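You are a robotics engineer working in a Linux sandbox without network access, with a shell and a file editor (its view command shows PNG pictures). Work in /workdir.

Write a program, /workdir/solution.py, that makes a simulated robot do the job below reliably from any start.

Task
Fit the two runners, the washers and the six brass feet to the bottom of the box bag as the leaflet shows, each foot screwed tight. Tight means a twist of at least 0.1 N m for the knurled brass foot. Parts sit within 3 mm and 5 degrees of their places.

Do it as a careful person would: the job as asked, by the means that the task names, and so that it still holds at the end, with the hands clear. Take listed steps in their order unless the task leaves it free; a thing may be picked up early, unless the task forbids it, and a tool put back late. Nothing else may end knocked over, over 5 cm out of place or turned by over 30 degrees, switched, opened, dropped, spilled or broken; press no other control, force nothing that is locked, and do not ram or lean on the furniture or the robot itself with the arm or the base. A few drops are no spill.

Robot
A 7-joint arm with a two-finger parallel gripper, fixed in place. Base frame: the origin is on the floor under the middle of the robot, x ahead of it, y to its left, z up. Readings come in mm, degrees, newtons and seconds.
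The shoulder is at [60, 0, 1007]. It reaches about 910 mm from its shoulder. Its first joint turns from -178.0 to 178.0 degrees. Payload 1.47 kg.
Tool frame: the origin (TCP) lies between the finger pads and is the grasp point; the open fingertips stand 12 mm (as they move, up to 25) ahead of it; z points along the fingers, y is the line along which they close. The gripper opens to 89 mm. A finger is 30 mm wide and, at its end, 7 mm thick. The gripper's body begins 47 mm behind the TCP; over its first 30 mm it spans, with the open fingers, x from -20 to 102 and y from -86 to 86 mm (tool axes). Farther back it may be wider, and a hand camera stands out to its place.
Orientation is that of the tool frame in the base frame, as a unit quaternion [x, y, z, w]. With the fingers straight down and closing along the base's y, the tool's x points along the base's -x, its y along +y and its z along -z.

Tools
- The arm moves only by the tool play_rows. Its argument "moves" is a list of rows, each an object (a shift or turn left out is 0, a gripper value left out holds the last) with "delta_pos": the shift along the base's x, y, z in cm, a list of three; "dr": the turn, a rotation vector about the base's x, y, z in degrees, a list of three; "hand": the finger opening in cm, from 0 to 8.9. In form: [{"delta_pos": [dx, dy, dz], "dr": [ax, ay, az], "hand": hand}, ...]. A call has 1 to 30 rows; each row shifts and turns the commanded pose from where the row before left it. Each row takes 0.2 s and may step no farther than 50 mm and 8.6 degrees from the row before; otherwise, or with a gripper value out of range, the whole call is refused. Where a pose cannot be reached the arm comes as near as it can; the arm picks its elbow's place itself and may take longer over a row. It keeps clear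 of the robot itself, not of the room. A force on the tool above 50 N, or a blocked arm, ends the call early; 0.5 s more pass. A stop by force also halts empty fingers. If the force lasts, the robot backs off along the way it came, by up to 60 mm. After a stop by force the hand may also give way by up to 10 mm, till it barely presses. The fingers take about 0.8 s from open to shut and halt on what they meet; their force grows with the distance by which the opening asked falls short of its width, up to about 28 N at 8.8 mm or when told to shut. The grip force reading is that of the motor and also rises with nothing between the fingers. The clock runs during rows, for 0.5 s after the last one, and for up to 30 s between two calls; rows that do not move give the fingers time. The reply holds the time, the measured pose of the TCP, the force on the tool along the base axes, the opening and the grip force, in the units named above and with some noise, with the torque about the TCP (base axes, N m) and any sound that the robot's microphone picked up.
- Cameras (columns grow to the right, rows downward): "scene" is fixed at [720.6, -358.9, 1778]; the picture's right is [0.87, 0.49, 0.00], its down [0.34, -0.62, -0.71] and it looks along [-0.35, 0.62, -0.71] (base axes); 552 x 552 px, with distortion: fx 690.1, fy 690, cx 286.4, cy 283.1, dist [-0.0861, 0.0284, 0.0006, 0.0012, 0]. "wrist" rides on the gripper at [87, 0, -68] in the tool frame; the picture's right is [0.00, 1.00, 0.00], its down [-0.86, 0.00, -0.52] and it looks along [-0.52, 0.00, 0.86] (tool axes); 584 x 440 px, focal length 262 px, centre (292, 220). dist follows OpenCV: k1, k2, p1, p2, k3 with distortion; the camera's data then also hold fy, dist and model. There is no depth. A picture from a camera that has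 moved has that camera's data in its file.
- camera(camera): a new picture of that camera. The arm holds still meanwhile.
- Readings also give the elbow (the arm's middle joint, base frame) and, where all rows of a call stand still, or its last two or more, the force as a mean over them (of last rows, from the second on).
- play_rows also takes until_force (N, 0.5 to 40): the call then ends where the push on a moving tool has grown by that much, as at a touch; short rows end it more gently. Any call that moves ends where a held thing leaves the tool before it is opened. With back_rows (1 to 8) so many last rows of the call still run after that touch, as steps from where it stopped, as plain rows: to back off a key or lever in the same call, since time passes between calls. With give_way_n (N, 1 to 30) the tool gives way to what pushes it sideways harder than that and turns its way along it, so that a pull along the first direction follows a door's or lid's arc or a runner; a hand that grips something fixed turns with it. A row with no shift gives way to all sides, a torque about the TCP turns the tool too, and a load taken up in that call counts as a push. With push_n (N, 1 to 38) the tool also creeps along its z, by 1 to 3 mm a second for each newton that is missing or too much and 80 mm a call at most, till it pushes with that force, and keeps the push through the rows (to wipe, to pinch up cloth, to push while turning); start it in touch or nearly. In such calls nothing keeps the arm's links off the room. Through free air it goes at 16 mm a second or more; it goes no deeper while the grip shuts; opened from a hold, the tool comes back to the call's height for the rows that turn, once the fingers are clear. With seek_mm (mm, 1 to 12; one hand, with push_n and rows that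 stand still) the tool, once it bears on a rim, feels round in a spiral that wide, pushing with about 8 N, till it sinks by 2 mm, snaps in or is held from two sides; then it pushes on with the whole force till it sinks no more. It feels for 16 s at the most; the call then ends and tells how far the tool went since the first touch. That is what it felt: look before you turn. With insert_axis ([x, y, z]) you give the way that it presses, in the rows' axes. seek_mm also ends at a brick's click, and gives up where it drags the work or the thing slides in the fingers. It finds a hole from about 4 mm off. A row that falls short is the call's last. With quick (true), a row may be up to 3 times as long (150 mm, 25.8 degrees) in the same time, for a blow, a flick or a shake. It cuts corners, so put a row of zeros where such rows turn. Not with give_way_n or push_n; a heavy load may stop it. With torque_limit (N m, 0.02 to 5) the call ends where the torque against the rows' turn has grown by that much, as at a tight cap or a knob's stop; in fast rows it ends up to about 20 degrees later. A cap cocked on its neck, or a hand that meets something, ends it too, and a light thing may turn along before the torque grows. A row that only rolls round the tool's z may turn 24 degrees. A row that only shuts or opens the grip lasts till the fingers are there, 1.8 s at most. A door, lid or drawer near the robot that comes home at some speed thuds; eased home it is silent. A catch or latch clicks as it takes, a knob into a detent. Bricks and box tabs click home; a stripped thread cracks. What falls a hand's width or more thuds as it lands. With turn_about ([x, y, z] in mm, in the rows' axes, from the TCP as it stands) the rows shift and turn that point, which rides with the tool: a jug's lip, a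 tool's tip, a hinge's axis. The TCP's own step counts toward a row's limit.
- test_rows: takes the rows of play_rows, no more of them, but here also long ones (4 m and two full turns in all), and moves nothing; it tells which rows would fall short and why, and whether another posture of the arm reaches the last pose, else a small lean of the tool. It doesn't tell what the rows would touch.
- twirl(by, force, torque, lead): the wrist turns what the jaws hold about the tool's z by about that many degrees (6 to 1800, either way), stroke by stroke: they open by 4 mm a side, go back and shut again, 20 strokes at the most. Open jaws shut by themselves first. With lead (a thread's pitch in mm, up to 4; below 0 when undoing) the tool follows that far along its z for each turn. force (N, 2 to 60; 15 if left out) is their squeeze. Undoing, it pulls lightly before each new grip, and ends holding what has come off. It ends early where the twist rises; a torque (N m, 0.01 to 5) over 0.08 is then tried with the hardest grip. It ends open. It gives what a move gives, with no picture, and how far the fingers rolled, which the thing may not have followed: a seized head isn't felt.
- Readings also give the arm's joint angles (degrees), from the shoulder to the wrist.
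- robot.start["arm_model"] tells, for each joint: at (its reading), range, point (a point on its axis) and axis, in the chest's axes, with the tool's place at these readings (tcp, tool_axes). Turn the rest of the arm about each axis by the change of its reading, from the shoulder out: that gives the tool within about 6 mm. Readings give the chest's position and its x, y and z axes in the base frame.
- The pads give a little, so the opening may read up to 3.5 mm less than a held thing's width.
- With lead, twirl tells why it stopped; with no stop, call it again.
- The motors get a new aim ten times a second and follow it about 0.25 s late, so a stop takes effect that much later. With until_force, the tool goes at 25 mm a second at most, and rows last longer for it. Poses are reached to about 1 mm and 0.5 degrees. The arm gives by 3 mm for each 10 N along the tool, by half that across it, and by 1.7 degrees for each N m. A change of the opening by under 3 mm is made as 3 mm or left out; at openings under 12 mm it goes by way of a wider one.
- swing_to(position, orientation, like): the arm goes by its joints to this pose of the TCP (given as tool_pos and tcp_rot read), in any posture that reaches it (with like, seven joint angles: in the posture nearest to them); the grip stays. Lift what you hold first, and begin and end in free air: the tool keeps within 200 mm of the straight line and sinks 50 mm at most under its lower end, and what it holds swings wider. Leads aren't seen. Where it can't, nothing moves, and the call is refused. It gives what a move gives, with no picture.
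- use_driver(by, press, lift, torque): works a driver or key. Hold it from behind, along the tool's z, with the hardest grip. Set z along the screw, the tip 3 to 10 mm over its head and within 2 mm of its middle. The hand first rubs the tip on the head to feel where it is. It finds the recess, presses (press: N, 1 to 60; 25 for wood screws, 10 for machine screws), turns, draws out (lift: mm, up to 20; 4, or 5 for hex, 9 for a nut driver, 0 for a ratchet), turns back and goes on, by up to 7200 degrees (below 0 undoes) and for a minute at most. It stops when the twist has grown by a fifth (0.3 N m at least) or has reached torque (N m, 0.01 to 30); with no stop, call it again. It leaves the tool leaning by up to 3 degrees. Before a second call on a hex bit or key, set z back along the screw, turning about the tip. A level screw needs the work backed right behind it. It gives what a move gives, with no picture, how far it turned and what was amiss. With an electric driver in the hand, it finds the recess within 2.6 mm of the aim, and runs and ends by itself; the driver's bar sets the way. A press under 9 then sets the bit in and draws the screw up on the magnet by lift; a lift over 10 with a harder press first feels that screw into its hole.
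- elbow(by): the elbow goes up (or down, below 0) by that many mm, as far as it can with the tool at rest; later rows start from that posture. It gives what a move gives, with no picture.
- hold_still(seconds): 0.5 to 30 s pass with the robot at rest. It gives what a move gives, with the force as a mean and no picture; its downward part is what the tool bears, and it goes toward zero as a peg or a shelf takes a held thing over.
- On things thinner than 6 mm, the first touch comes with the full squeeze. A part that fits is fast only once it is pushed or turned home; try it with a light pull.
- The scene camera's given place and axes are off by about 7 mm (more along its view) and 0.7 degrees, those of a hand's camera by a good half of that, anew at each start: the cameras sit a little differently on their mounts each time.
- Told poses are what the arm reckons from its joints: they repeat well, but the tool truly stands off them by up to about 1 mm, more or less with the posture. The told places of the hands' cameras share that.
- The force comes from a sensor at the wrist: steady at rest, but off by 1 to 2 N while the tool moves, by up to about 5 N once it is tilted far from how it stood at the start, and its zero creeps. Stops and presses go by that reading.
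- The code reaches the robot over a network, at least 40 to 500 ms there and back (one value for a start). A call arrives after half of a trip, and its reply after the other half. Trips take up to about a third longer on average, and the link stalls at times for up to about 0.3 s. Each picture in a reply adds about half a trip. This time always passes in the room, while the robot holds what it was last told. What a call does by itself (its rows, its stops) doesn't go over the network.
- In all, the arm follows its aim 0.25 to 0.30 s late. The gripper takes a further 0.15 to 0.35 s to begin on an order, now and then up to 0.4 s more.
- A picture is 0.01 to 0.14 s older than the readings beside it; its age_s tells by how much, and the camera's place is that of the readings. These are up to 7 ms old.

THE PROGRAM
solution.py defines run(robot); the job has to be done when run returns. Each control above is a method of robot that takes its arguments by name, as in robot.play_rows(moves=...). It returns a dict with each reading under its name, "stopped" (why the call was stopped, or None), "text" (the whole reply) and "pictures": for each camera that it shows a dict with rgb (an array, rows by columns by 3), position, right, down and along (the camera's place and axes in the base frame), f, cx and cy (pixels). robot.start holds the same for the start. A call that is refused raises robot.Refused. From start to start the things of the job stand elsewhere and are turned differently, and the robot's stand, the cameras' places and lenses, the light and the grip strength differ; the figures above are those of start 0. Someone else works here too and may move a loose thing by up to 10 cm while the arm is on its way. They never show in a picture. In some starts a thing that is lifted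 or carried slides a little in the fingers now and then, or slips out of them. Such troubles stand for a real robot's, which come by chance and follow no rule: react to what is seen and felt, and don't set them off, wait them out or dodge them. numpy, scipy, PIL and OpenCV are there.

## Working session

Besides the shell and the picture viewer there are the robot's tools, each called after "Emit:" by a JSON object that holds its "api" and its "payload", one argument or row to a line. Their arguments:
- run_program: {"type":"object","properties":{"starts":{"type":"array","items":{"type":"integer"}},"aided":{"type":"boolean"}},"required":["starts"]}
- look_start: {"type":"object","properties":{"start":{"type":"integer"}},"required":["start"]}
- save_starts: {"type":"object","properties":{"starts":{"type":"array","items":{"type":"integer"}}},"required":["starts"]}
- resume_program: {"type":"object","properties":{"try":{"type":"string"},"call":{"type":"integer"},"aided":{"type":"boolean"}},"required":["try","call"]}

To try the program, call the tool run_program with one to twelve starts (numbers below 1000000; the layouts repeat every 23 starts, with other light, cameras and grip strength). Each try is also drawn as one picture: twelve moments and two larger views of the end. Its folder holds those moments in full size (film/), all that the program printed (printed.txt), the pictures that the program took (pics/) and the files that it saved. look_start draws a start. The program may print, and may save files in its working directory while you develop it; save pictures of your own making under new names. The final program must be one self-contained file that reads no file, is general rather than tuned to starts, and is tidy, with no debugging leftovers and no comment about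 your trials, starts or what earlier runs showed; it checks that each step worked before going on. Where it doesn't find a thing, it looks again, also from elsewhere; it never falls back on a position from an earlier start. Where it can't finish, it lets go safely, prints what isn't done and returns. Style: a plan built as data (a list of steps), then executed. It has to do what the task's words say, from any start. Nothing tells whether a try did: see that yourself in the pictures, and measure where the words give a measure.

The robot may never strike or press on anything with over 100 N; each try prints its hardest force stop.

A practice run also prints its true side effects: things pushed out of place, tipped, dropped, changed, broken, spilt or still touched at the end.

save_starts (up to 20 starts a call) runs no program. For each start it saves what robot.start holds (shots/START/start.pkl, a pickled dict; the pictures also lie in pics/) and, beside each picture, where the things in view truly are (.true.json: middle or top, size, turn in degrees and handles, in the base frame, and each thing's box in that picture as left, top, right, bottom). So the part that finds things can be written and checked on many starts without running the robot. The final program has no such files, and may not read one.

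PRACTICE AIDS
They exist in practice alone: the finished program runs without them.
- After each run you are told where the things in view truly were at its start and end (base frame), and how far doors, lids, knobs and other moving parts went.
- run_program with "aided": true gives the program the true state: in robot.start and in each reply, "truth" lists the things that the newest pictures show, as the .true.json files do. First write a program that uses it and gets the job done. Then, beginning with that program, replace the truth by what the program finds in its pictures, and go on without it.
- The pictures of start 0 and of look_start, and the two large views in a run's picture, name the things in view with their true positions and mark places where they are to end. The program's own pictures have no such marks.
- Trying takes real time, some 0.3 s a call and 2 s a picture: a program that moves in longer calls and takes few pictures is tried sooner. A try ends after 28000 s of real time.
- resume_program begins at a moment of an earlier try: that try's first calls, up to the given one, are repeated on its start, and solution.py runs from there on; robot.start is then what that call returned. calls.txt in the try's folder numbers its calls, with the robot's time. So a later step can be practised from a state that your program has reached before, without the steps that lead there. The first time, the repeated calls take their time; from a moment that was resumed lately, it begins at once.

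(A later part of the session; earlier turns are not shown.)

```bash
cd /workdir && wc -l src/*.py && cat src/a_geometry.py
```

```text
  228 src/a_geometry.py
  319 src/b_vision.py
  186 src/c_terrain.py
  190 src/d_planning.py
   82 src/e_arm.py
 1005 total
"""Fit two runners, six washers and six brass feet to the studs of an upturned box bag.

Lengths are in mm, angles in degrees and forces in N. The bench frame has its origin under the
middle of the bag, x away from the robot and y along the bag, to the left.
"""
from dataclasses import dataclass, replace
from functools import cached_property, lru_cache
from itertools import combinations, product

import cv2
import numpy as np
from scipy import ndimage
from scipy.optimize import least_squares
from scipy.spatial.transform import Rotation as Rot

# The workplace.
TABLE = 740.0
BOARD = TABLE + 8
BAG_TOP = TABLE + 123
CRADLE_TOP = TABLE + 62
TALLEST = TABLE + 272
BAG_HALF = (65, 118)
CRADLE_HALF = (83, 135)
LEAFLET_LEAN = 30.0
STUD_ROWS = (37.0, -37.0)
STUD_COLUMNS = (85.0, 0.0, -85.0)
STUD_LENGTH = 19.0
THREAD_PITCH = 0.8

# The hand, in the tool frame.
FINGER_TIP = 25.0
FINGER_HALF = 15.0
FINGER_THICKNESS = 7.0
WIDE_OPEN = 89.0
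CAMERA = np.array([87.0, 0.0, -68.0])
CAMERA_PITCH = 31.0

GAP = 12.0                  # how much wider than a part the jaws open
PITCH_RANGE = (-20.0, 55.0)
MAX_TWIST = 155.0
CRUISE = BAG_TOP + 77       # a height at which the hand clears the bag
UP = np.array([0.0, 0.0, 1.0])


class Setback(Exception):
    """A try at a step has failed; the step may be tried again."""


# ---------------------------------------------------------------------------------------------
# Geometry

def heading(angle):
    return np.array([np.cos(np.radians(angle)), np.sin(np.radians(angle)), 0.0])


def bearing(vector):
    return np.degrees(np.arctan2(vector[1], vector[0]))


def wrap(angle):
    return (angle + 180) % 360 - 180


def norm(vectors):
    return np.linalg.norm(vectors, axis=-1)


def unit(vectors):
    return vectors / norm(vectors)[..., None]


def about_z(angle):
    return Rot.from_euler("z", angle, degrees=True)


def lathe(*profile, count=32):
    """Points on the rings (radius, height) of a turned body."""
    angles = np.linspace(0, 2 * np.pi, count, endpoint=False)
    return np.vstack([np.c_[r * np.cos(angles), r * np.sin(angles), np.full(count, z)]
                      for r, z in profile])


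@dataclass(frozen=True, eq=False)
class Pose:
    """A tool pose: fingers down and camera towards `yaw`; `pitch` lifts the camera's side."""
    place: np.ndarray
    yaw: float
    pitch: float = 0.0
    roll: float = 0.0

    @classmethod
    def read(cls, reading):
        upright = Rot.from_quat(reading["tcp_rot"]) * Rot.from_quat([1, 0, 0, 0])
        yaw, dip, roll = upright.as_euler("ZYX", degrees=True)
        return cls(np.array(reading["tool_pos"], float), yaw, -dip, roll)

    @cached_property
    def turn(self):
        upright = Rot.from_euler("ZYX", [self.yaw, -self.pitch, self.roll], degrees=True)
        return upright * Rot.from_quat([1, 0, 0, 0])

    @cached_property
    def axes(self):
        return self.turn.as_matrix().T

    def world(self, points):
        return self.place + points @ self.axes

    def shifted(self, shift):
        return replace(self, place=self.place + shift)

    def bringing(self, point, goal):
        """The same attitude, placed so that a point of the tool frame lies at `goal`."""
        return self.shifted(goal - self.world(point))


class Frame:
    """The bench frame; heights are the same as in the base frame."""

    def __init__(self, middle, yaw):
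        self.origin = np.array([middle[0], middle[1], 0.0])
        self.yaw = yaw
        self.axes = about_z(yaw).as_matrix().T

    def world(self, points):
        return self.origin + np.asarray(points, float) @ self.axes

    def local(self, points):
        return (points - self.origin) @ self.axes.T


class Grid:
    """Square cells on the bench."""

    def __init__(self, frame, xs, ys, cell):
        self.frame, self.cell, self.corner = frame, cell, np.array([xs[0], ys[0]])
        self.x, self.y = np.meshgrid(np.arange(*xs, cell), np.arange(*ys, cell), indexing="ij")
        self.points = frame.world(np.dstack([self.x, self.y, np.zeros(self.x.shape)]))

    def cells(self, points):
        index = np.rint((self.frame.local(points)[..., :2] - self.corner) / self.cell).astype(int)
        return tuple(np.clip(index[..., k], 0, self.x.shape[k] - 1) for k in (0, 1))

    def box(self, half, radius=0.0, middle=(0, 0)):
        over = [np.maximum(np.abs(along - at) - size + radius, 0)
                for along, at, size in zip((self.x, self.y), middle, half)]
        return np.hypot(*over) <= radius


# ---------------------------------------------------------------------------------------------
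# The parts

@dataclass(frozen=True, eq=False)
class Kind:
    """A sort of part. Its own frame has the origin in its middle and z along its hole."""
    name: str
    width: float        # between the jaws
    height: float
    side: tuple         # heights between which its side is straight
    tips: float         # how far above its underside the fingertips should end
    body: np.ndarray    # points on its surface
    marks: tuple        # (picture layer, points) of each convex shape that shows in pictures


RUNNER_BODY = np.vstack([lathe((13, -4), (13, 4), count=16) + [x, 0, 0] for x in (-92, 0, 92)])
RUNNER_HOLES = tuple(("dark", lathe((3, 4)) + [x, 0, 0]) for x in STUD_COLUMNS)
WASHER_BODY = lathe((12, -2), (12, 2))
FOOT_BODY = lathe((9, -6.75), (9, 3.5), (8.2, 5.4), (4, 6.75))

RUNNER = Kind("runner", 26, 8, (-4, 4), -1.0, RUNNER_BODY, (("tan", RUNNER_BODY), *RUNNER_HOLES))
WASHER = Kind("washer", 24, 4, (-2, 2), -3.0, WASHER_BODY, (("dark", WASHER_BODY),))
FOOT = Kind("foot", 18, 13.5, (-6.75, 3.5), 2.5, FOOT_BODY, (("brass", FOOT_BODY),))
STACK = (RUNNER, WASHER, FOOT)


def stud(length):
    """The free end of a stud, with the origin at its tip."""
    body = lathe((2.5, -length), (2.5, -2), (1, 0))
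    return Kind("stud", 5, length, (-length, -2), 0, body, (("brass", body),))


@dataclass(frozen=True, eq=False)
class Part:
    kind: Kind
    place: np.ndarray
    turn: Rot = Rot.identity()

    @property
    def axis(self):
        return self.turn.apply(UP)

    @property
    def tilt(self):
        return np.degrees(np.arccos(np.clip(self.axis[2], -1, 1)))

    @cached_property
    def body(self):
        return self.place + self.turn.apply(self.kind.body)

    @property
    def bottom(self):
        return self.body[:, 2].min()

    def marks(self):
        return [(cue, self.place + self.turn.apply(points)) for cue, points in self.kind.marks]

    def nudged(self, shift, twist=(0, 0, 0)):
        return Part(self.kind, self.place + shift, Rot.from_rotvec(twist, degrees=True) * self.turn)


@dataclass(frozen=True, eq=False)
class Hold:
    """A part between the jaws: its middle in the tool frame, and the pitch that sets it upright."""
    kind: Kind
    middle: np.ndarray
    lean: float

    @classmethod
    def of(cls, part, pose):
        x, _, z = pose.axes @ part.axis
        return cls(part.kind, pose.axes @ (part.place - pose.place) * [1, 0, 1],
                   np.degrees(np.arctan2(x, -z)))

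    def part(self, pose):
        level = Pose(np.zeros(3), 0, self.lean)
        return Part(self.kind, pose.world(self.middle), pose.turn * level.turn.inv())
```

```bash
cd /workdir && cat src/b_vision.py
```

```text
# ---------------------------------------------------------------------------------------------
# Pictures

@dataclass(frozen=True)
class Edges:
    """Points of a body's outline in one view, and the places where they were seen."""
    view: "View"
    points: np.ndarray
    normals: np.ndarray
    pixels: np.ndarray
    share: float

    def misses(self, points):
        return ((self.view.project(points) - self.pixels) * self.normals).sum(axis=1)


def disc(diameter):
    size = int(diameter) | 1
    return cv2.getStructuringElement(cv2.MORPH_ELLIPSE, (size, size))


class View:
    """A picture with its camera. Colours are taken relative to `grey`, the table's colour."""

    def __init__(self, picture, mount=np.zeros(6), grey=np.full(3, 120.0)):
        self.rgb = np.asarray(picture["rgb"], np.float32)
        self.size = np.array(self.rgb.shape[1::-1])
        self.told = (np.array(picture["position"], float),
                     np.column_stack([picture[name] for name in ("right", "down", "along")]))
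        self.focal = np.array([picture["f"], picture.get("fy", picture["f"])])
        self.middle = np.array([picture["cx"], picture["cy"]])
        self.bend = np.array(picture.get("dist", (0, 0)), float)[:2]
        self.grey = grey
        self.remount(mount)

    def remount(self, mount):
        """Correct the told camera pose by a shift and a turn in the camera's own axes."""
        place, axes = self.told
        self.place = place + axes @ mount[:3]
        self.axes = axes @ Rot.from_rotvec(mount[3:], degrees=True).as_matrix()

    def project(self, points):
        local = (points - self.place) @ self.axes
        flat = local[..., :2] / np.maximum(local[..., 2:], 1e-3)
        if self.bend.any():
            square = np.minimum((flat ** 2).sum(-1, keepdims=True), 1.0)
            flat = flat * (1 + self.bend[0] * square + self.bend[1] * square ** 2)
        return flat * self.focal + self.middle

    def shows(self, points):
        pixels = self.project(points)
        return ((pixels > 1) & (pixels < self.size - 2)).all(axis=-1)

    def sample(self, image, points):
        """The image's values at a 2-D array of points; 0 outside the picture."""
        pixels = np.clip(self.project(points), -9999, 9999).astype(np.float32)
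        return cv2.remap(image.astype(np.float32), pixels[..., 0], pixels[..., 1], cv2.INTER_LINEAR)

    def lookup(self, mask, points):
        pixels = np.rint(np.clip(self.project(points), 0, self.size - 1)).astype(int)
        return mask[pixels[..., 1], pixels[..., 0]] & self.shows(points)

    def colours(self, blur):
        smooth = (cv2.GaussianBlur(self.rgb, (0, 0), blur) + 4) / (self.grey + 4)
        return smooth.astype(np.float32).transpose(2, 0, 1)

    def tones(self, blur):
        """Redness, yellowness and brightness as logarithms of ratios; 0 on the table."""
        red, green, blue = np.log(self.colours(blur))
        return red - green, green - blue, green

    @cached_property
    def brass(self):
        red, green, blue = np.log(self.colours(0.5) + 0.03)
        return np.clip(2 * green - red - blue, 0, 0.45)

    @cached_property
    def dark(self):
        red, _, blue = self.colours(0.5)
        return 0.4 * blue - red

    @cached_property
    def tan(self):
        red, green, blue = np.log(self.colours(0.8) + 0.03)
        return np.clip(np.minimum(2 * (red - green - 0.17), green - blue), 0, 0.3)

    @cached_property
    def colourless(self):
        redness, yellowness, light = self.tones(1.0)
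        return (np.hypot(redness - 0.05, yellowness - 0.03) < 0.17) & (light < -0.1)

    def leather(self):
        redness, yellowness, _ = self.tones(1.0)
        return (redness > 0.2) & (yellowness < 0.35 * redness)

    def floors(self):
        """Masks of the bare table, and of table and wooden boards together."""
        redness, yellowness, light = self.tones(1.3)
        table = ((np.abs(redness + 0.005) < 0.033) & (np.abs(yellowness) < 0.05)
                 & (light > -0.8) & (light < 0.45))
        wood = (np.abs(redness - 0.22) < 0.065) & (np.abs(yellowness - 0.3) < 0.1) & (light > -0.7)
        table, wood = (ndimage.binary_opening(mask, np.ones((4, 4))) for mask in (table, wood))
        return table, ndimage.binary_closing(table | wood, np.ones((5, 5)))

    def rim(self, body, count=36):
        """Evenly spaced points of a convex body's outline, with their outward normals."""
        pixels = self.project(body)
        corners = cv2.convexHull(pixels.astype(np.float32), returnPoints=False).ravel()
        corners = np.r_[corners, corners[0]]
        lengths = np.r_[0, np.cumsum(norm(np.diff(pixels[corners], axis=0)))]
        marks = (np.arange(count) + 0.5) / count * lengths[-1]
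        points = np.column_stack([np.interp(marks, lengths, column) for column in body[corners].T])
        along = np.diff(pixels[corners], axis=0)[np.searchsorted(lengths, marks) - 1]
        return points, unit(along[:, ::-1] * [1, -1])

    def edges(self, cue, body, slack):
        """Where `cue` falls off around a body that is up to `slack` pixels from its given place."""
        if self.shows(body).mean() < 0.6:
            return None
        points, normals = self.rim(body)
        points, normals = points[self.shows(points)], normals[self.shows(points)]
        image, pixels = getattr(self, cue), self.project(points)

        def fall(places):
            inner, outer = (cv2.remap(image, (places + step * normals).astype(np.float32), None,
                                      cv2.INTER_LINEAR) for step in (-0.8, 0.8))
            return inner - outer

        shifts = np.array(list(product(range(-slack, slack + 1), repeat=2)))
        fits = np.sqrt(np.maximum(fall(pixels + shifts[:, None]), 0)).mean(axis=1)
        pixels = pixels + shifts[fits.argmax()]
        steps = np.arange(-3, 3.01, 0.25)[:, None]
        falls = np.maximum(fall(pixels + steps[..., None] * normals), 1e-6)
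        peaks = (falls * np.exp(-steps ** 2 / 16)).argmax(axis=0)
        weights = falls ** 3 * (np.abs(steps - steps[peaks, 0]) < 1.3)
        pixels = pixels + ((weights * steps).sum(axis=0) / weights.sum(axis=0))[:, None] * normals
        sharp = (falls.max(axis=0) > 0.08) & (np.abs(steps[peaks, 0]) < 2.9)
        if sharp.mean() < 0.4:
            return None
        return Edges(self, points[sharp], normals[sharp], pixels[sharp], sharp.mean())


def find_leather(view):
    """Points of the largest patch of maroon leather, taken to lie level with the bag's bottom."""
    grid = Grid(Frame((0, 0), 0), (-900, 1000), (-1000, 1000), 2.0)
    mask = ndimage.binary_opening(view.sample(view.leather(), grid.points + UP * BAG_TOP) > 0.5,
                                  np.ones((9, 9)))
    labels, count = ndimage.label(mask)
    if not count:
        return np.zeros((0, 3))
    return grid.points[labels == 1 + np.bincount(labels.ravel())[1:].argmax()]


def table_colour(views, frame):
    """The commonest colour around the bag."""
    points = Grid(frame, (-230, 130), (-300, 300), 6.0).points + UP * TABLE
    colours = np.vstack([view.sample(cv2.GaussianBlur(view.rgb, (0, 0), 1.5), points)[view.shows(points)]
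                         for view in views])
    hues = -np.diff(np.log(colours + 4))
    counts, edges = np.histogramdd(hues, [np.arange(-0.4, 0.4, 0.01)] * 2)
    peak = np.unravel_index(ndimage.gaussian_filter(counts, 1).argmax(), counts.shape)
    return np.median(colours[norm(hues - edges[0][list(peak)] - 0.005) < 0.03], axis=0)


def calibrate(views, frame):
    """Fit the camera's mounting error and the bag's place to the studs' outlines in all views."""
    bodies = [stud(STUD_LENGTH).body + [x, y, STUD_LENGTH] for x, y in product(STUD_ROWS, STUD_COLUMNS)]

    def misfit(guess):
        for view in views:
            view.remount(guess[:6])
        bag = Frame(guess[6:8], guess[9])
        misses = [edges.misses(bag.world(points + UP * guess[8])) + guess[10] for edges, points in seen]
        return np.concatenate(misses + [guess[:6] * 0.05])

    guess = np.r_[np.zeros(6), frame.origin[:2], BAG_TOP, frame.yaw, 0.0]
    for slack in (22, 6, 1):
        frame, top = Frame(guess[6:8], guess[9]), UP * guess[8]
        found = [view.edges("brass", frame.world(body + top), slack) for view in views for body in bodies]
        seen = [(edges, frame.local(edges.points) - top) for edges in found if edges]
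        if len(seen) < 20:
            raise Setback("the studs are not seen")
        guess = least_squares(misfit, guess, loss="cauchy", f_scale=0.25 + slack / 4).x
        error = np.median(np.abs(misfit(guess)))
    if error > 0.7:
        raise Setback("the studs do not agree between the pictures")
    return guess[:6], Frame(guess[6:8], guess[9]), guess[8]


def spots(view, kind, grid, level):
    """Where round marks of a kind's size and colour appear, if they are at this level."""
    diameter = np.ptp(kind.marks[-1][1][:, 0]) / grid.cell
    points = grid.points + UP * level
    cue = view.sample(view.brass if kind is FOOT else -view.colours(0.5)[0], points)
    if kind is FOOT:
        mask, fitting, sizes = cue > 0.24, np.ones_like(cue), (0.65, 1.55)
    elif kind is WASHER:
        mask = cue > 0.72 * cv2.morphologyEx(cue, cv2.MORPH_OPEN, disc(1.5 * diameter))
        fitting, sizes = view.sample(view.colourless, points), (0.8, 1.3)
    else:
        mask = cue > 0.82 * cv2.morphologyEx(cue, cv2.MORPH_OPEN, disc(2.2 * diameter))
        fitting, sizes = view.sample(view.tan > 0.2, points), (0.6, 1.7)
    mask = ndimage.binary_opening(ndimage.binary_fill_holes(mask), disc(0.5 * diameter))
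    fitting = ndimage.uniform_filter(fitting, int(17 / grid.cell))
    found = []
    for contour in cv2.findContours(mask.astype(np.uint8), cv2.RETR_EXTERNAL, cv2.CHAIN_APPROX_NONE)[0]:
        (column, row), across, _ = cv2.minAreaRect(contour)
        across = (np.array(across) + 1) / diameter
        if sizes[0] < across.min() and across.max() < sizes[1] and fitting[int(row), int(column)] > 0.5:
            found.append(grid.frame.world([*(grid.corner + np.array([row, column]) * grid.cell), level]))
    return found


def triangulate(views, kind, grid, level):
    """Marks near this level on which at least two views agree."""
    rays = [(view.place, spot) for view in views for spot in spots(view, kind, grid, level)]
    if not rays:
        return []
    eyes, hits = np.array(rays).transpose(1, 0, 2)
    across = np.eye(3) - np.einsum("ni,nj->nij", unit(hits - eyes), unit(hits - eyes))

    def crossing(chosen):
        return np.linalg.solve(across[chosen].sum(0), np.einsum("nij,nj->i", across[chosen], hits[chosen]))

    options = []
    for pair in map(list, combinations(range(len(rays)), 2)):
        if norm(np.diff(hits[pair], axis=0)) < 20 and norm(np.diff(eyes[pair], axis=0)) > 40:
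            misses = norm(np.einsum("nij,nj->ni", across, crossing(pair) - hits))
            if misses[pair].max() < 1.5 and abs(crossing(pair)[2] - level) < 16:
                options.append(((misses < 3).sum() - misses[pair].max(), crossing(misses < 3)))
    marks = []
    for _, mark in sorted(options, key=lambda option: -option[0]):
        if all(norm((mark - other)[:2]) > 14 for other in marks):
            marks.append(mark)
    return marks


def detect(views, kind, grid, level):
    """Parts of a kind that lie on or a little above this level, the clearest first."""
    marks = triangulate(views, kind, grid, level + 10)
    if kind is RUNNER:
        parts = [Part(kind, (one + other - UP * kind.height) / 2, about_z(bearing(one - other)))
                 for one, other in combinations(marks, 2)
                 if abs(norm(one - other) - np.ptp(STUD_COLUMNS)) < 4
                 and norm(marks - (one + other) / 2).min() < 5]
    else:
        parts = [Part(kind, mark) for mark in marks]
    found = []
    for part in parts:
        fits = [adjust(part, [view], 5 * view.axes.T[:2], slacks=(2,))[1] for view in views]
        if np.sort(fits)[1] < 1.1:
            found.append((np.sort(fits)[1], part))
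    return [part for _, part in sorted(found, key=lambda entry: entry[0])]


def adjust(part, views, shifts, twists=(), slacks=(6, 1)):
    """Fit a part to its edges; `shifts` and `twists` are the motions to be expected of it.

    Returns the part, the mean miss in pixels and the number of views that showed it.
    """
    shifts, twists = np.reshape(shifts, (-1, 3)), np.reshape(twists, (-1, 3))
    amounts = np.zeros(len(shifts) + len(twists) + 1)

    def moved(by):
        return part.nudged(by[:len(shifts)] @ shifts, by[len(shifts):-1] @ twists)

    def misfit(by):
        trial = moved(by)
        misses = [edges.misses(trial.place + trial.turn.apply(points)) for edges, points in seen]
        return np.r_[np.concatenate(misses) + by[-1] / 4, by]

    for slack in slacks:
        fitted = moved(amounts)
        found = [view.edges(cue, points, slack) for view in views for cue, points in fitted.marks()]
        seen = [(edges, fitted.turn.inv().apply(edges.points - fitted.place)) for edges in found if edges]
        if not seen:
            return part, np.inf, 0
        amounts = least_squares(misfit, amounts, loss="soft_l1", f_scale=0.4, xtol=1e-3, ftol=1e-3).x
    error = np.minimum(np.abs(misfit(amounts)[:-len(amounts)]), 2).mean()
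    share = np.mean([edges.share for edges, _ in seen])
    return moved(amounts), error + (1 - share), len({edges.view for edges, _ in seen})


def hole_contrast(foot, views):
    """How much darker than its surroundings the hole is, where the pose would put it in sight."""
    ring = foot.place + foot.turn.apply(np.vstack([lathe((r, FOOT.side[0]), count=8) for r in (1, 5)]))
    contrasts = []
    for view in views:
        if -foot.axis @ unit(view.place - foot.place) > 0.4:
            hole, face = np.median(view.sample(view.rgb[..., 0], ring.reshape(2, 8, 3)), axis=1)
            contrasts.append(1 - hole / max(face, 1))
    return np.mean(contrasts) if contrasts else None


def locate(part, views):
    """The part's exact pose from two or more views, or None if they do not show it there."""
    anywhere = 10 * np.eye(3)
    rough = part
    part, _, count = adjust(part, views, anywhere, 10 * UP, slacks=(6,))
    if count < 2 or norm(part.place - rough.place) > 10:
        return None
    guesses = [part]
    if part.kind is FOOT:
        attitudes = [(0, 0), (180, 0)] + [(90, yaw) for yaw in range(0, 360, 60)]
        guesses = [replace(part, turn=Rot.from_euler("yz", angles, degrees=True)) for angles in attitudes]
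    fits = []
    for guess in guesses:
        fit, error, count = adjust(guess, views, anywhere, 20 * np.eye(3), slacks=(2, 1, 0))
        contrast = hole_contrast(fit, views) if part.kind is FOOT else None
        doubt = 0 if contrast is None else np.clip(0.3 - contrast, -0.2, 0.3)
        fits.append((error + doubt if count >= 2 else np.inf, fit))
    error, part = min(fits, key=lambda fit: fit[0])
    resting = 90 * round(part.tilt / 90)
    if abs(part.tilt - resting) < (4 if part.kind is RUNNER else 12):
        part = part.nudged(np.zeros(3), unit(np.cross(UP, part.axis) + 1e-9) * (resting - part.tilt))
        part = adjust(part, views, anywhere, 20 * UP, slacks=(1,))[0]
    return part if error < 1.0 else None
```

```bash
cd /workdir && cat src/c_terrain.py src/d_planning.py
```

```text
# ---------------------------------------------------------------------------------------------
# Obstacles

class Terrain:
    """Heights of everything on the bench: what is not seen to be free counts as taken."""

    def __init__(self, views, frame, top):
        self.grid = Grid(frame, (-252, 420), (-560, 460), 2.0)
        self.height = np.full(self.grid.x.shape, TALLEST)
        self.fields = None
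        for view in views:
            self.carve(view)
        bare = self.height == TABLE
        self.wall = self.grid.y[0, bare[self.grid.x[:, 0] < 100].mean(0) > 0.5].max(initial=0) + 2
        self.add_leaflet(bare)
        self.add_bag(top)
        self.height[0] = TABLE
        self.height[self.grid.y > self.wall] = 2000

    def carve(self, view):
        """A line of sight that ends on the table or on a board passes over whatever is below."""
        table, low = view.floors()
        for level in np.arange(TABLE, TALLEST, 8):
            doubtful = self.height > level
            seen = view.lookup(low if level > TABLE else table, self.grid.points[doubtful] + UP * level)
            self.height[doubtful] = np.where(seen, level, self.height[doubtful])

    def add_leaflet(self, bare):
        """The leaflet leans back from the front edge of the large hidden patch behind the bag."""
        x, y = self.grid.x, self.grid.y
        hidden = ndimage.binary_opening(~bare & (x > CRADLE_HALF[0] + 10) & (y < self.wall),
                                        np.ones((15, 15)))
        labels, count = ndimage.label(hidden)
        if not count:
            return
        patch = labels == 1 + np.bincount(labels.ravel())[1:].argmax()
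        ys, xs = y[0, patch.any(0)], x[patch.argmax(0), 0][patch.any(0)]
        gap = len(ys) // 4
        slope = np.median((xs[gap:] - xs[:-gap]) / (ys[gap:] - ys[:-gap]))
        offset = np.median(xs - slope * ys)
        ends = (ys + slope * xs)[np.abs(xs - slope * ys - offset) < 5]
        behind, along = x - slope * y - offset, y + slope * x
        under = (behind > -6) & (along > ends.min() - 6) & (along < ends.max() + 6)
        rise = 8 * np.ceil(np.maximum(behind + 2, 0) / np.tan(np.radians(LEAFLET_LEAN)) / 8)
        self.height[under] = np.minimum(TABLE + rise, TALLEST)[under]

    def add_bag(self, top):
        box, height = self.grid.box, self.height
        beside = box(np.add(CRADLE_HALF, 30))
        height[beside & (self.grid.x < CRADLE_HALF[0] + 10)] = np.minimum(
            height[beside & (self.grid.x < CRADLE_HALF[0] + 10)], TABLE + 24)
        height[box(CRADLE_HALF)] = CRADLE_TOP
        height[box((8, 90), middle=(-BAG_HALF[0], 0))] = top - 24
        height[box(BAG_HALF, 15)] = top
        for row in STUD_ROWS:
            height[box((13, 105), 13, (row, 0))] = top + RUNNER.height
            for column in STUD_COLUMNS:
                height[box((11, 11), 11, (row, column))] = top + 26

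    def take(self, part):
        """Clear the place where a part lies, down to its underside."""
        if self.on_bag(part.place):
            return
        mask = np.zeros(self.height.shape, np.uint8)
        cv2.fillConvexPoly(mask, cv2.convexHull(np.column_stack(self.grid.cells(part.body)[::-1])), 1)
        mask = (cv2.dilate(mask, disc(5)) > 0) & ~self.grid.box(CRADLE_HALF)
        level = TABLE + 8 * max(np.floor((part.bottom - TABLE + 3) / 8), 0)
        self.height[mask] = np.minimum(self.height[mask], level)
        self.fields = None

    def on_bag(self, point):
        return (np.abs(self.grid.frame.local(point)[:2]) < BAG_HALF).all()

    def level(self, points):
        return self.height[self.grid.cells(points)]

    def hides(self, eye, point):
        line = point + np.linspace(25, 300, 56)[:, None] * unit(eye - point)
        return (self.level(line) > line[:, 2])[line[:, 2] < eye[2]].any()

    def room(self, points):
        """The least sideways distance from the points to anything taller; below 0 inside it."""
        if self.fields is None:
            self.levels = np.r_[0, np.unique(self.height)[:-1]]
            self.fields = np.array([self.distances(self.height > level) for level in self.levels])
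        layer = np.searchsorted(self.levels, points[..., 2], side="right") - 1
        return self.fields[(layer, *self.grid.cells(points))].min()

    def distances(self, taken):
        outside, inside = (np.minimum(cv2.distanceTransform(mask.astype(np.uint8), cv2.DIST_L2, 5), 30)
                           for mask in (~taken, taken))
        return ((outside - inside + taken - 0.5) * self.grid.cell).astype(np.float16)


def loft(*sections, spacing):
    """Points on a skin stretched over closed outlines that have equally many corners."""
    points = []
    for near, far in zip(map(np.array, sections), map(np.array, sections[1:])):
        for share in np.linspace(0, 1, int(norm(far - near).max() / spacing) + 2):
            ring = near + share * (far - near)
            points += [np.linspace(a, b, int(norm(b - a) / spacing) + 1, endpoint=False)
                       for a, b in zip(ring, np.roll(ring, 1, axis=0))]
    return np.vstack(points)


def oblong(z, xs, ys):
    return [(xs[i], ys[j], z) for i, j in ((0, 0), (0, 1), (1, 1), (1, 0))]


def octagon(z, thick, thin, wide):
    half = [(-thin, wide), (thin, wide), (thick, 15), (thick, -15)]
    return [(sign * x, sign * y, z) for sign in (1, -1) for x, y in half]


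HOUSING = np.vstack([
    loft(octagon(-48, 19, 16, 48), octagon(-78, 33, 21, 52), octagon(-150, 38, 24, 48), spacing=8),
    loft(oblong(-82, (-53, -30), (-15, 15)), oblong(-120, (-53, -30), (-15, 15)), spacing=7),
    loft(oblong(-63, (76, 98), (-13, 13)), oblong(-76, (70, 104), (-13, 13)),
         oblong(-98, (78, 104), (-13, 13)), spacing=8),
    np.linspace((75, 0, -85), (35, 0, -120), 8),
    lathe(*[(40, z) for z in range(-150, -290, -20)], count=16)])


@lru_cache
def fingers(opening):
    """Points on both fingers and, apart from them, on their knuckles."""
    inner, across = opening / 2, (-FINGER_HALF, FINGER_HALF)
    finger = loft(oblong(FINGER_TIP, across, (inner, inner + FINGER_THICKNESS)),
                  oblong(-22, across, (inner, inner + 13)), spacing=5)
    knuckle = loft(oblong(-24, (-7, 7), (inner, inner + 14)),
                   oblong(-46, (-7, 7), (inner, min(inner + 49, 86))),
                   oblong(-74, (-7, 7), (inner, 54)), spacing=8)
    return [np.vstack([points, points * [1, -1, 1]]) for points in (finger, knuckle)]


class Body:
    """What the arm can reach, and the space that its hand and wrist take up."""

    def __init__(self, start):
        model = start["arm_model"]
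        joints, tool_z = np.array(model["point"]), np.array(model["tool_axes"][2])
        self.shoulder = start["chest position"] + joints[1] @ np.array(start["chest axes"])
        self.span = norm(joints[3] - joints[1]) + norm(joints[5] - joints[3])
        self.hand_length = (model["tcp"] - joints[5]) @ tool_z
        self.wrist_offset = norm(np.cross(model["tcp"] - joints[5], tool_z))

    def azimuth(self, place):
        return bearing(place - self.shoulder)

    def twist(self, pose):
        """Roughly the angle of the last joint."""
        return wrap(self.azimuth(pose.place) - pose.yaw)

    def between(self, start, goal, step):
        """Poses on the straight way to a goal; the yaw goes round where the last joint allows."""
        swing = (wrap(self.azimuth(goal.place) - self.azimuth(start.place))
                 - self.twist(goal) + self.twist(start))
        turns = np.array([swing, goal.pitch - start.pitch, goal.roll - start.roll])
        count = int(max(norm(goal.place - start.place) / step, norm(turns) / 7.5)) + 1
        return [Pose(start.place + share * (goal.place - start.place),
                     *(share * turns + [start.yaw, start.pitch, start.roll]))
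                for share in np.arange(1, count + 1) / count]

    def wrist(self, pose):
        along = pose.axes[2]
        heel = pose.place - self.hand_length * along
        inward = self.shoulder - heel
        return heel + self.wrist_offset * unit(inward - (inward @ along) * along)

    def slack(self, pose):
        """How far the wrist is from its outer and inner limits."""
        stretch = norm(self.wrist(pose) - self.shoulder)
        return min(self.span - stretch, stretch - 150)

    def points(self, pose, opening):
        """Points on the hand and the wrist; all but the fingers are lowered by a margin."""
        finger, knuckle = fingers(opening)
        wrist = self.wrist(pose)
        inward = unit(self.shoulder - wrist)
        right = unit(np.cross(UP, inward))
        forearm = [wrist + back * inward + side * right - (48 - 0.2 * max(back, 0)) * UP
                   for back in range(-40, 130, 20) for side in range(-45, 106, 15)]
        rest = np.vstack([pose.world(knuckle), pose.world(HOUSING), forearm])
        return np.vstack([pose.world(finger), rest - 4 * UP])


# ---------------------------------------------------------------------------------------------
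# Planning

@dataclass(frozen=True, eq=False)
class Visit:
    """A pose low down, and the direction in which the hand leaves it."""
    pose: Pose
    way: np.ndarray

    def backed(self, distance):
        return self.pose.shifted(self.way * distance)

    @property
    def gate(self):
        return self.backed(max(CRUISE - self.pose.place[2], 40) / self.way[2])


def penalty(room):
    return 2 * max(8 - room, 0) + 6 * max(2 - room, 0)


def lowest_tip(pose, opening):
    return pose.world(fingers(opening)[0])[:, 2].min()


def release_pitch(hold):
    """The pitch at which to set a part down, and the tilt that it is left to fall through.

    A foot that is upside down is first laid on its side.
    """
    for goal, allowed in ((hold.lean, 35), (hold.lean - np.copysign(90, hold.lean), 16)):
        pitch = np.clip(goal, *PITCH_RANGE)
        if abs(goal - pitch) <= allowed:
            return pitch, abs(goal - pitch), goal == hold.lean
    return pitch, abs(goal - pitch), False


class Planner:
    """Chooses poses and paths that the arm can reach and that keep clear of the terrain."""

    def __init__(self, body, terrain):
        self.body, self.terrain, self.frame = body, terrain, terrain.grid.frame

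    def reaches(self, pose, spare=2.0):
        return self.body.slack(pose) >= spare and abs(self.body.twist(pose)) <= MAX_TWIST

    def room(self, poses, opening, hold=None):
        least = np.inf
        for pose in poses:
            points = self.body.points(pose, opening)
            if hold:
                points = np.vstack([points, hold.part(pose).body + 2 * UP])
            least = min(least, self.terrain.room(points))
        return least

    def route(self, start, goal, opening, hold):
        """The most direct of a few ways to the goal that has room enough."""
        def raised(pose):
            return pose.shifted(UP * max(CRUISE - pose.place[2], 0))

        def over_bag(pose):
            return Pose(self.frame.world([-30, 0, CRUISE + 20]), pose.yaw)

        def merit(corners):
            poses = [pose for leg in zip([start] + corners, corners) for pose in self.body.between(*leg, 20)]
            if any(self.body.slack(pose) < 0 for pose in poses[1:]):
                return -np.inf
            return min(self.room(poses, opening, hold), enough)

        enough = min(25, self.room([start, goal], opening, hold) - 2)
        up, down = raised(start), raised(goal)
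        routes = [[], [up, down], [up, replace(up, place=down.place), down],
                  [up, replace(down, place=up.place), down], [up, over_bag(up), over_bag(down), down]]
        best = max(([*corners, goal] for corners in routes), key=merit)
        if merit(best) < min(enough, 3):
            raise Setback("there is no free way")
        return best

    def visit(self, pose, opening, hold=None):
        """The best way in to a pose, with the room that it leaves."""
        inward = unit((self.body.shoulder - pose.place) * [1, 1, 0])
        best = (-np.inf, None)
        for way in (-pose.axes[2], unit(UP - pose.axes[2]), UP, unit(UP + 0.2 * inward)):
            visit = Visit(pose, way)
            poses = [pose] + self.body.between(pose, visit.gate, 12)
            if all(self.reaches(pose) for pose in poses):
                room = min(self.room(poses, opening, hold), 12)
                best = max(best, (room, visit), key=lambda entry: entry[0])
                if room == 12:
                    break
        return best

    def lookouts(self, part):
        """Two poses from which the camera sees a part closely, from different sides."""
        options = sorted(product((175, 215, 260, 320), range(0, 360, 45), (0, 45, -45, 90, -90),
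                                 (CAMERA_PITCH, 10, 50)),
                         key=lambda option: option[0] + abs(option[2]) + abs(option[3] - CAMERA_PITCH))
        chosen = []
        for height, side, yaw, pitch in options:
            sight = UP + 0.47 * heading(self.frame.yaw + 90 + side)
            eye = part.place + height * sight
            pose = Pose(eye, self.frame.yaw + yaw, pitch).bringing(CAMERA, eye)
            seen = (part.body - eye) @ replace(pose, pitch=pitch - CAMERA_PITCH).axes.T
            ahead, aside = (seen[:, :2] / seen[:, 2:]).T
            if (ahead.min() < -0.2 or ahead.max() > 0.7 or np.abs(aside).max() > 0.95
                    or any(norm(sight - other) < 0.6 for other, _ in chosen)
                    or not self.reaches(pose, 30)
                    or any(self.terrain.hides(eye, point) for point in part.body[::len(part.body) // 9])
                    or self.room([pose, Visit(pose, UP).gate], WIDE_OPEN) < 20):
                continue
            chosen.append((sight, pose))
            if len(chosen) == 2:
                return [pose for _, pose in chosen]
        raise Setback(f"the {part.kind.name} cannot be looked at closely")

    def finger_pose(self, part, yaw, pitch, offset):
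        """The pose that puts the pads on a part `offset` from their middle, as low as is wanted."""
        kind = part.kind
        pose = Pose(part.place, yaw, pitch).bringing(np.array([offset, 0, 0]), part.place)
        floors = self.terrain.level(part.place + np.outer((-1, 1), pose.axes[1]) * (kind.width / 2 + 8))
        wanted = kind.tips if part.tilt < 12 and not pitch else min(kind.tips, 1.0)
        low = max(part.bottom + wanted, np.clip(part.bottom, floors.min(), floors.max()) + 1.0)
        return pose.shifted(pose.axes[2] * (low - lowest_tip(pose, kind.width)) / pose.axes[2, 2])

    def grip_cost(self, part, pose):
        """How poor a grip is: little of the part on the pads, or awkward to set down."""
        hold = Hold.of(part, pose)
        across = np.cross(part.axis, pose.axes[1])
        line = part.place + np.linspace(*part.kind.side, 12)[:, None] * part.axis
        strip = (np.stack([line - 2 * across, line + 2 * across]) - pose.place) @ pose.axes.T
        share = ((np.abs(strip[..., 0]) < FINGER_HALF - 1) & (strip[..., 2] < FINGER_TIP)).all(0).mean()
        pitch, fall, upright = release_pitch(hold)
        release = replace(pose, pitch=pitch)
        drop = hold.part(release).bottom - lowest_tip(release, part.kind.width)
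        if share < 0.4 or fall > (35 if upright else 16) or drop > 7:
            return np.inf
        return 8 * (1 - share) + 0.4 * fall + max(drop - 1, 0) + (0 if upright else 15)

    def grasp(self, part, shunned):
        """The best visit that takes the part, avoiding attitudes that have failed on it."""
        kind = part.kind
        if kind is RUNNER:
            yaws = bearing(part.turn.apply([1, 0, 0])) + np.array([0, 180])
        elif 12 < part.tilt < 168:
            yaws = bearing(part.axis) + np.array([0, 180])
        else:
            yaws = self.frame.yaw + np.arange(0, 360, 10)
        azimuth = self.body.azimuth(part.place)

        def plainness(option):
            yaw, pitch, offset = option
            regrip = 6 if kind is FOOT and (pitch or offset) else 0
            tried = sum(abs(wrap(yaw - pose.yaw)) < 25 and abs(pitch - pose.pitch) < 6 for pose in shunned)
            return 0.15 * abs(pitch) + 0.2 * abs(offset) + 0.01 * abs(wrap(yaw - azimuth)) + regrip + 30 * tried

        pitches = (0, 3, 6, 9, 12, 15, 20, 25, 30, 35, 40, 45, 50, -4, -8, -12, -16, -20)
        best = (120.0, None)
        for option in sorted(product(yaws, pitches, (0, -4, -8, -11, 4, 8, 11)), key=plainness):
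            cost = plainness(option)
            if cost >= best[0]:
                break
            pose = self.finger_pose(part, *option)
            if not self.reaches(pose):
                continue
            cost += self.grip_cost(part, pose) + 0.3 * max(12 - self.body.slack(pose), 0)
            if cost < best[0] and cost + penalty(self.room([pose], kind.width + GAP)) < best[0]:
                room, visit = self.visit(pose, kind.width + GAP)
                best = min(best, (cost + penalty(room), visit), key=lambda entry: entry[0])
        if not best[1]:
            raise Setback(f"the {kind.name} cannot be reached where it lies")
        return best[1]

    def resting_place(self, hold, top, taken):
        """A visit that sets the held part down on the bag, in the lane between the studs."""
        pitch = release_pitch(hold)[0]
        best = (np.inf, None)
        for column, yaw in product((-42.5, 42.5, 0), range(0, 360, 30)):
            spot = self.frame.world([0, column, top])
            pose = Pose(spot, self.frame.yaw + yaw, pitch).bringing(hold.middle, spot)
            low = min(hold.part(pose).bottom, lowest_tip(pose, hold.kind.width) - 0.5)
            room, visit = self.visit(pose.shifted(UP * (top - low)), hold.kind.width + GAP, hold)
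            crowded = any(norm((place - spot)[:2]) < 40 for place in taken)
            cramped = max(320 - norm(self.body.wrist(pose) - self.body.shoulder), 0)
            cost = penalty(room) + 100 * crowded + 0.1 * cramped + 0.01 * abs(self.body.twist(pose))
            best = min(best, (cost, visit), key=lambda entry: entry[0])
        if not best[1]:
            raise Setback(f"there is nowhere to set the {hold.kind.name} down")
        return best[1]
```

```bash
cd /workdir && cat src/e_arm.py; cat dev/off.py; cat dev/t16.py; cat dev/show.py
```

```text
# ---------------------------------------------------------------------------------------------
# The arm

class Arm:
    """Moves the tool and keeps track of the pose that it was last told to take."""

    def __init__(self, robot):
        self.robot, self.reading = robot, robot.start
        self.body = Body(robot.start)
        self.aim = self.pose

    @property
    def pose(self):
        return Pose.read(self.reading)

    @property
    def width(self):
        return self.reading["grip_width"]

    def call(self, name, **arguments):
        try:
            reply = getattr(self.robot, name)(**arguments)
        except self.robot.Refused as refusal:
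            raise Setback(f"{name} was refused: {refusal}") from None
        if "tool_pos" in reply:
            self.reading = reply
        return reply

    def act(self, name, **arguments):
        """A call that leaves the tool where it sees fit. Returns why it stopped, if it did."""
        stopped = self.call(name, **arguments)["stopped"]
        self.aim = self.pose
        return stopped

    def follow(self, corners, step=35, opening=None, **options):
        """Go through poses in straight lines. Returns why the arm stopped, if it did."""
        poses = [self.aim]
        for corner in corners:
            poses += self.body.between(poses[-1], corner, step)
        rows = [{"delta_pos": ((b.place - a.place) / 10).tolist(),
                 "dr": (b.turn * a.turn.inv()).as_rotvec(degrees=True).tolist()}
                for a, b in zip(poses, poses[1:])] + [{}, {}, {}]
        if opening is not None:
            rows[0]["hand"] = opening / 10
        self.aim = poses[-1]
        for first in range(0, len(rows), 30):
            stopped = self.call("play_rows", moves=rows[first:first + 30], **options)["stopped"]
            if stopped:
                self.aim = self.pose
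                return stopped
        miss = norm(self.pose.place - self.aim.place)
        if miss > 0.8 or np.degrees((self.pose.turn * self.aim.turn.inv()).magnitude()) > 0.5:
            self.aim = self.pose
        return "it fell short" if miss > 4 else None

    def move(self, *corners, **options):
        stopped = self.follow(corners, **options)
        if stopped:
            raise Setback(f"the arm was stopped: {stopped}")

    def feel(self, goal, force, speed=4.0):
        """Creep towards a pose until something is touched. Returns how far short it ended."""
        way = goal.place - self.aim.place
        self.follow([goal], step=speed / 5, until_force=force)
        return (goal.place - self.pose.place) @ unit(way)

    def grip(self, opening):
        self.call("play_rows", moves=[{"hand": opening / 10}, {}, {}])

    def swing(self, goal):
        """Go to a pose by the joints, into the plain elbow-up posture."""
        plain = [self.body.azimuth(goal.place), 10, 0, 90, 0, 60, self.body.twist(goal)]
        stopped = self.act("swing_to", position=goal.place.tolist(),
                           orientation=goal.turn.as_quat().tolist(), like=list(map(float, plain)))
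        if stopped:
            raise Setback(f"the arm was stopped: {stopped}")
        self.act("hold_still", seconds=0.5)

    def picture(self, camera="wrist"):
        return self.call("camera", camera=camera)["pictures"][camera]


import sys,pickle,glob,json,time; sys.path.insert(0,'dev')
for fn in sorted(glob.glob('src/[a-z]_*.py')): exec(compile(open(fn).read(),fn,'exec'))
from show import tile
np.set_printoptions(linewidth=200,suppress=True,precision=1)
def load13(s):
    log=pickle.load(open(f'runs/013_start{s}/log.pkl','rb')); c,f=dict(log)['frame']; fr=Frame(c,f)
    pics=[r['pictures']['wrist'] for t,r in log if t in('first','survey','bag')]
    grey=table_colour([View(p) for p in pics[:7]],fr); V=[View(p,grey=grey) for p in pics]
    mount,fr,top=calibrate(V,fr); T={}
    for t,r in log:
        if t in('first','survey'):
            for o in r['truth']: T[(o['name'],tuple(o['centre']))]=o
    return V,mount,fr,top,list(T.values())
exec(open('dev/off.py').read())
for s in map(int,sys.argv[1:]):
    V,mount,fr,top,T=load13(s); ter=Terrain(V[:7],fr,top); body=Body(pickle.load(open(f'shots/{s}/start.pkl','rb'))); pl=Planner(body,ter)
    g=Grid(fr,(-300,280),(-440,380),1.5)
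    for kind in STACK:
        P=detect(V[:7],kind,g,TABLE); out=[]
        for p in P:
            p=adjust(p,V[:7],5*np.eye(3))[0]; 
            o=min(T,key=lambda o:norm(o['centre']-p.place))
            if o['tilt']>170: p=replace(p,turn=Rot.from_euler('y',180,degrees=True))
            t0=time.time(); 
            try: lk=[int(x.place[2]) for x in pl.lookouts(p)]
            except Setback as e: lk=str(e)
            ter.take(p)
            try:
                v=pl.grasp(p,[]); h=Hold.of(p,v.pose); r=pl.visit(v.pose,kind.width+GAP)[0]
                if v.pose.pitch or abs(h.middle[0])>1 or r<6 or isinstance(lk,str) or time.time()-t0>3: out.append(f'{fr.local(p.place)[:2].round()} yaw{wrap(v.pose.yaw-fr.yaw):.0f} p{v.pose.pitch} x{h.middle[0]:.0f} room{r:.0f} sl{body.slack(v.pose):.0f} {lk} {time.time()-t0:.1f}s')
            except Setback as e: out.append(f'{fr.local(p.place)} FAIL')
        print(s,kind.name,len(P),*out,sep='\n    ' if out else ' ')
import sys,pickle,cv2,numpy as np,glob
def tile(ims,cols,scale=1):
    ims=[cv2.resize(i,None,fx=scale,fy=scale,interpolation=cv2.INTER_CUBIC) if scale!=1 else i for i in ims]
    h=max(i.shape[0] for i in ims); w=max(i.shape[1] for i in ims)
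    ims=[cv2.copyMakeBorder(i,0,h-i.shape[0],0,w-i.shape[1],0) for i in ims]
    while len(ims)%cols: ims.append(ims[0]*0)
    return np.vstack([np.hstack(ims[i:i+cols]) for i in range(0,len(ims),cols)])
if __name__=='__main__':
    d=sys.argv[1]; cols=int(sys.argv[2]); sc=float(sys.argv[3]); names=sys.argv[4:]
    ims=[]
    for n in names:
        f=glob.glob(f'{d}/pics/{int(n):03d}_*.png')[-1]
        i=cv2.imread(f); cv2.putText(i,n,(5,20),0,.6,(0,255,255),2); ims.append(i)
    cv2.imwrite('dev/v.png',tile(ims,cols,sc))
```

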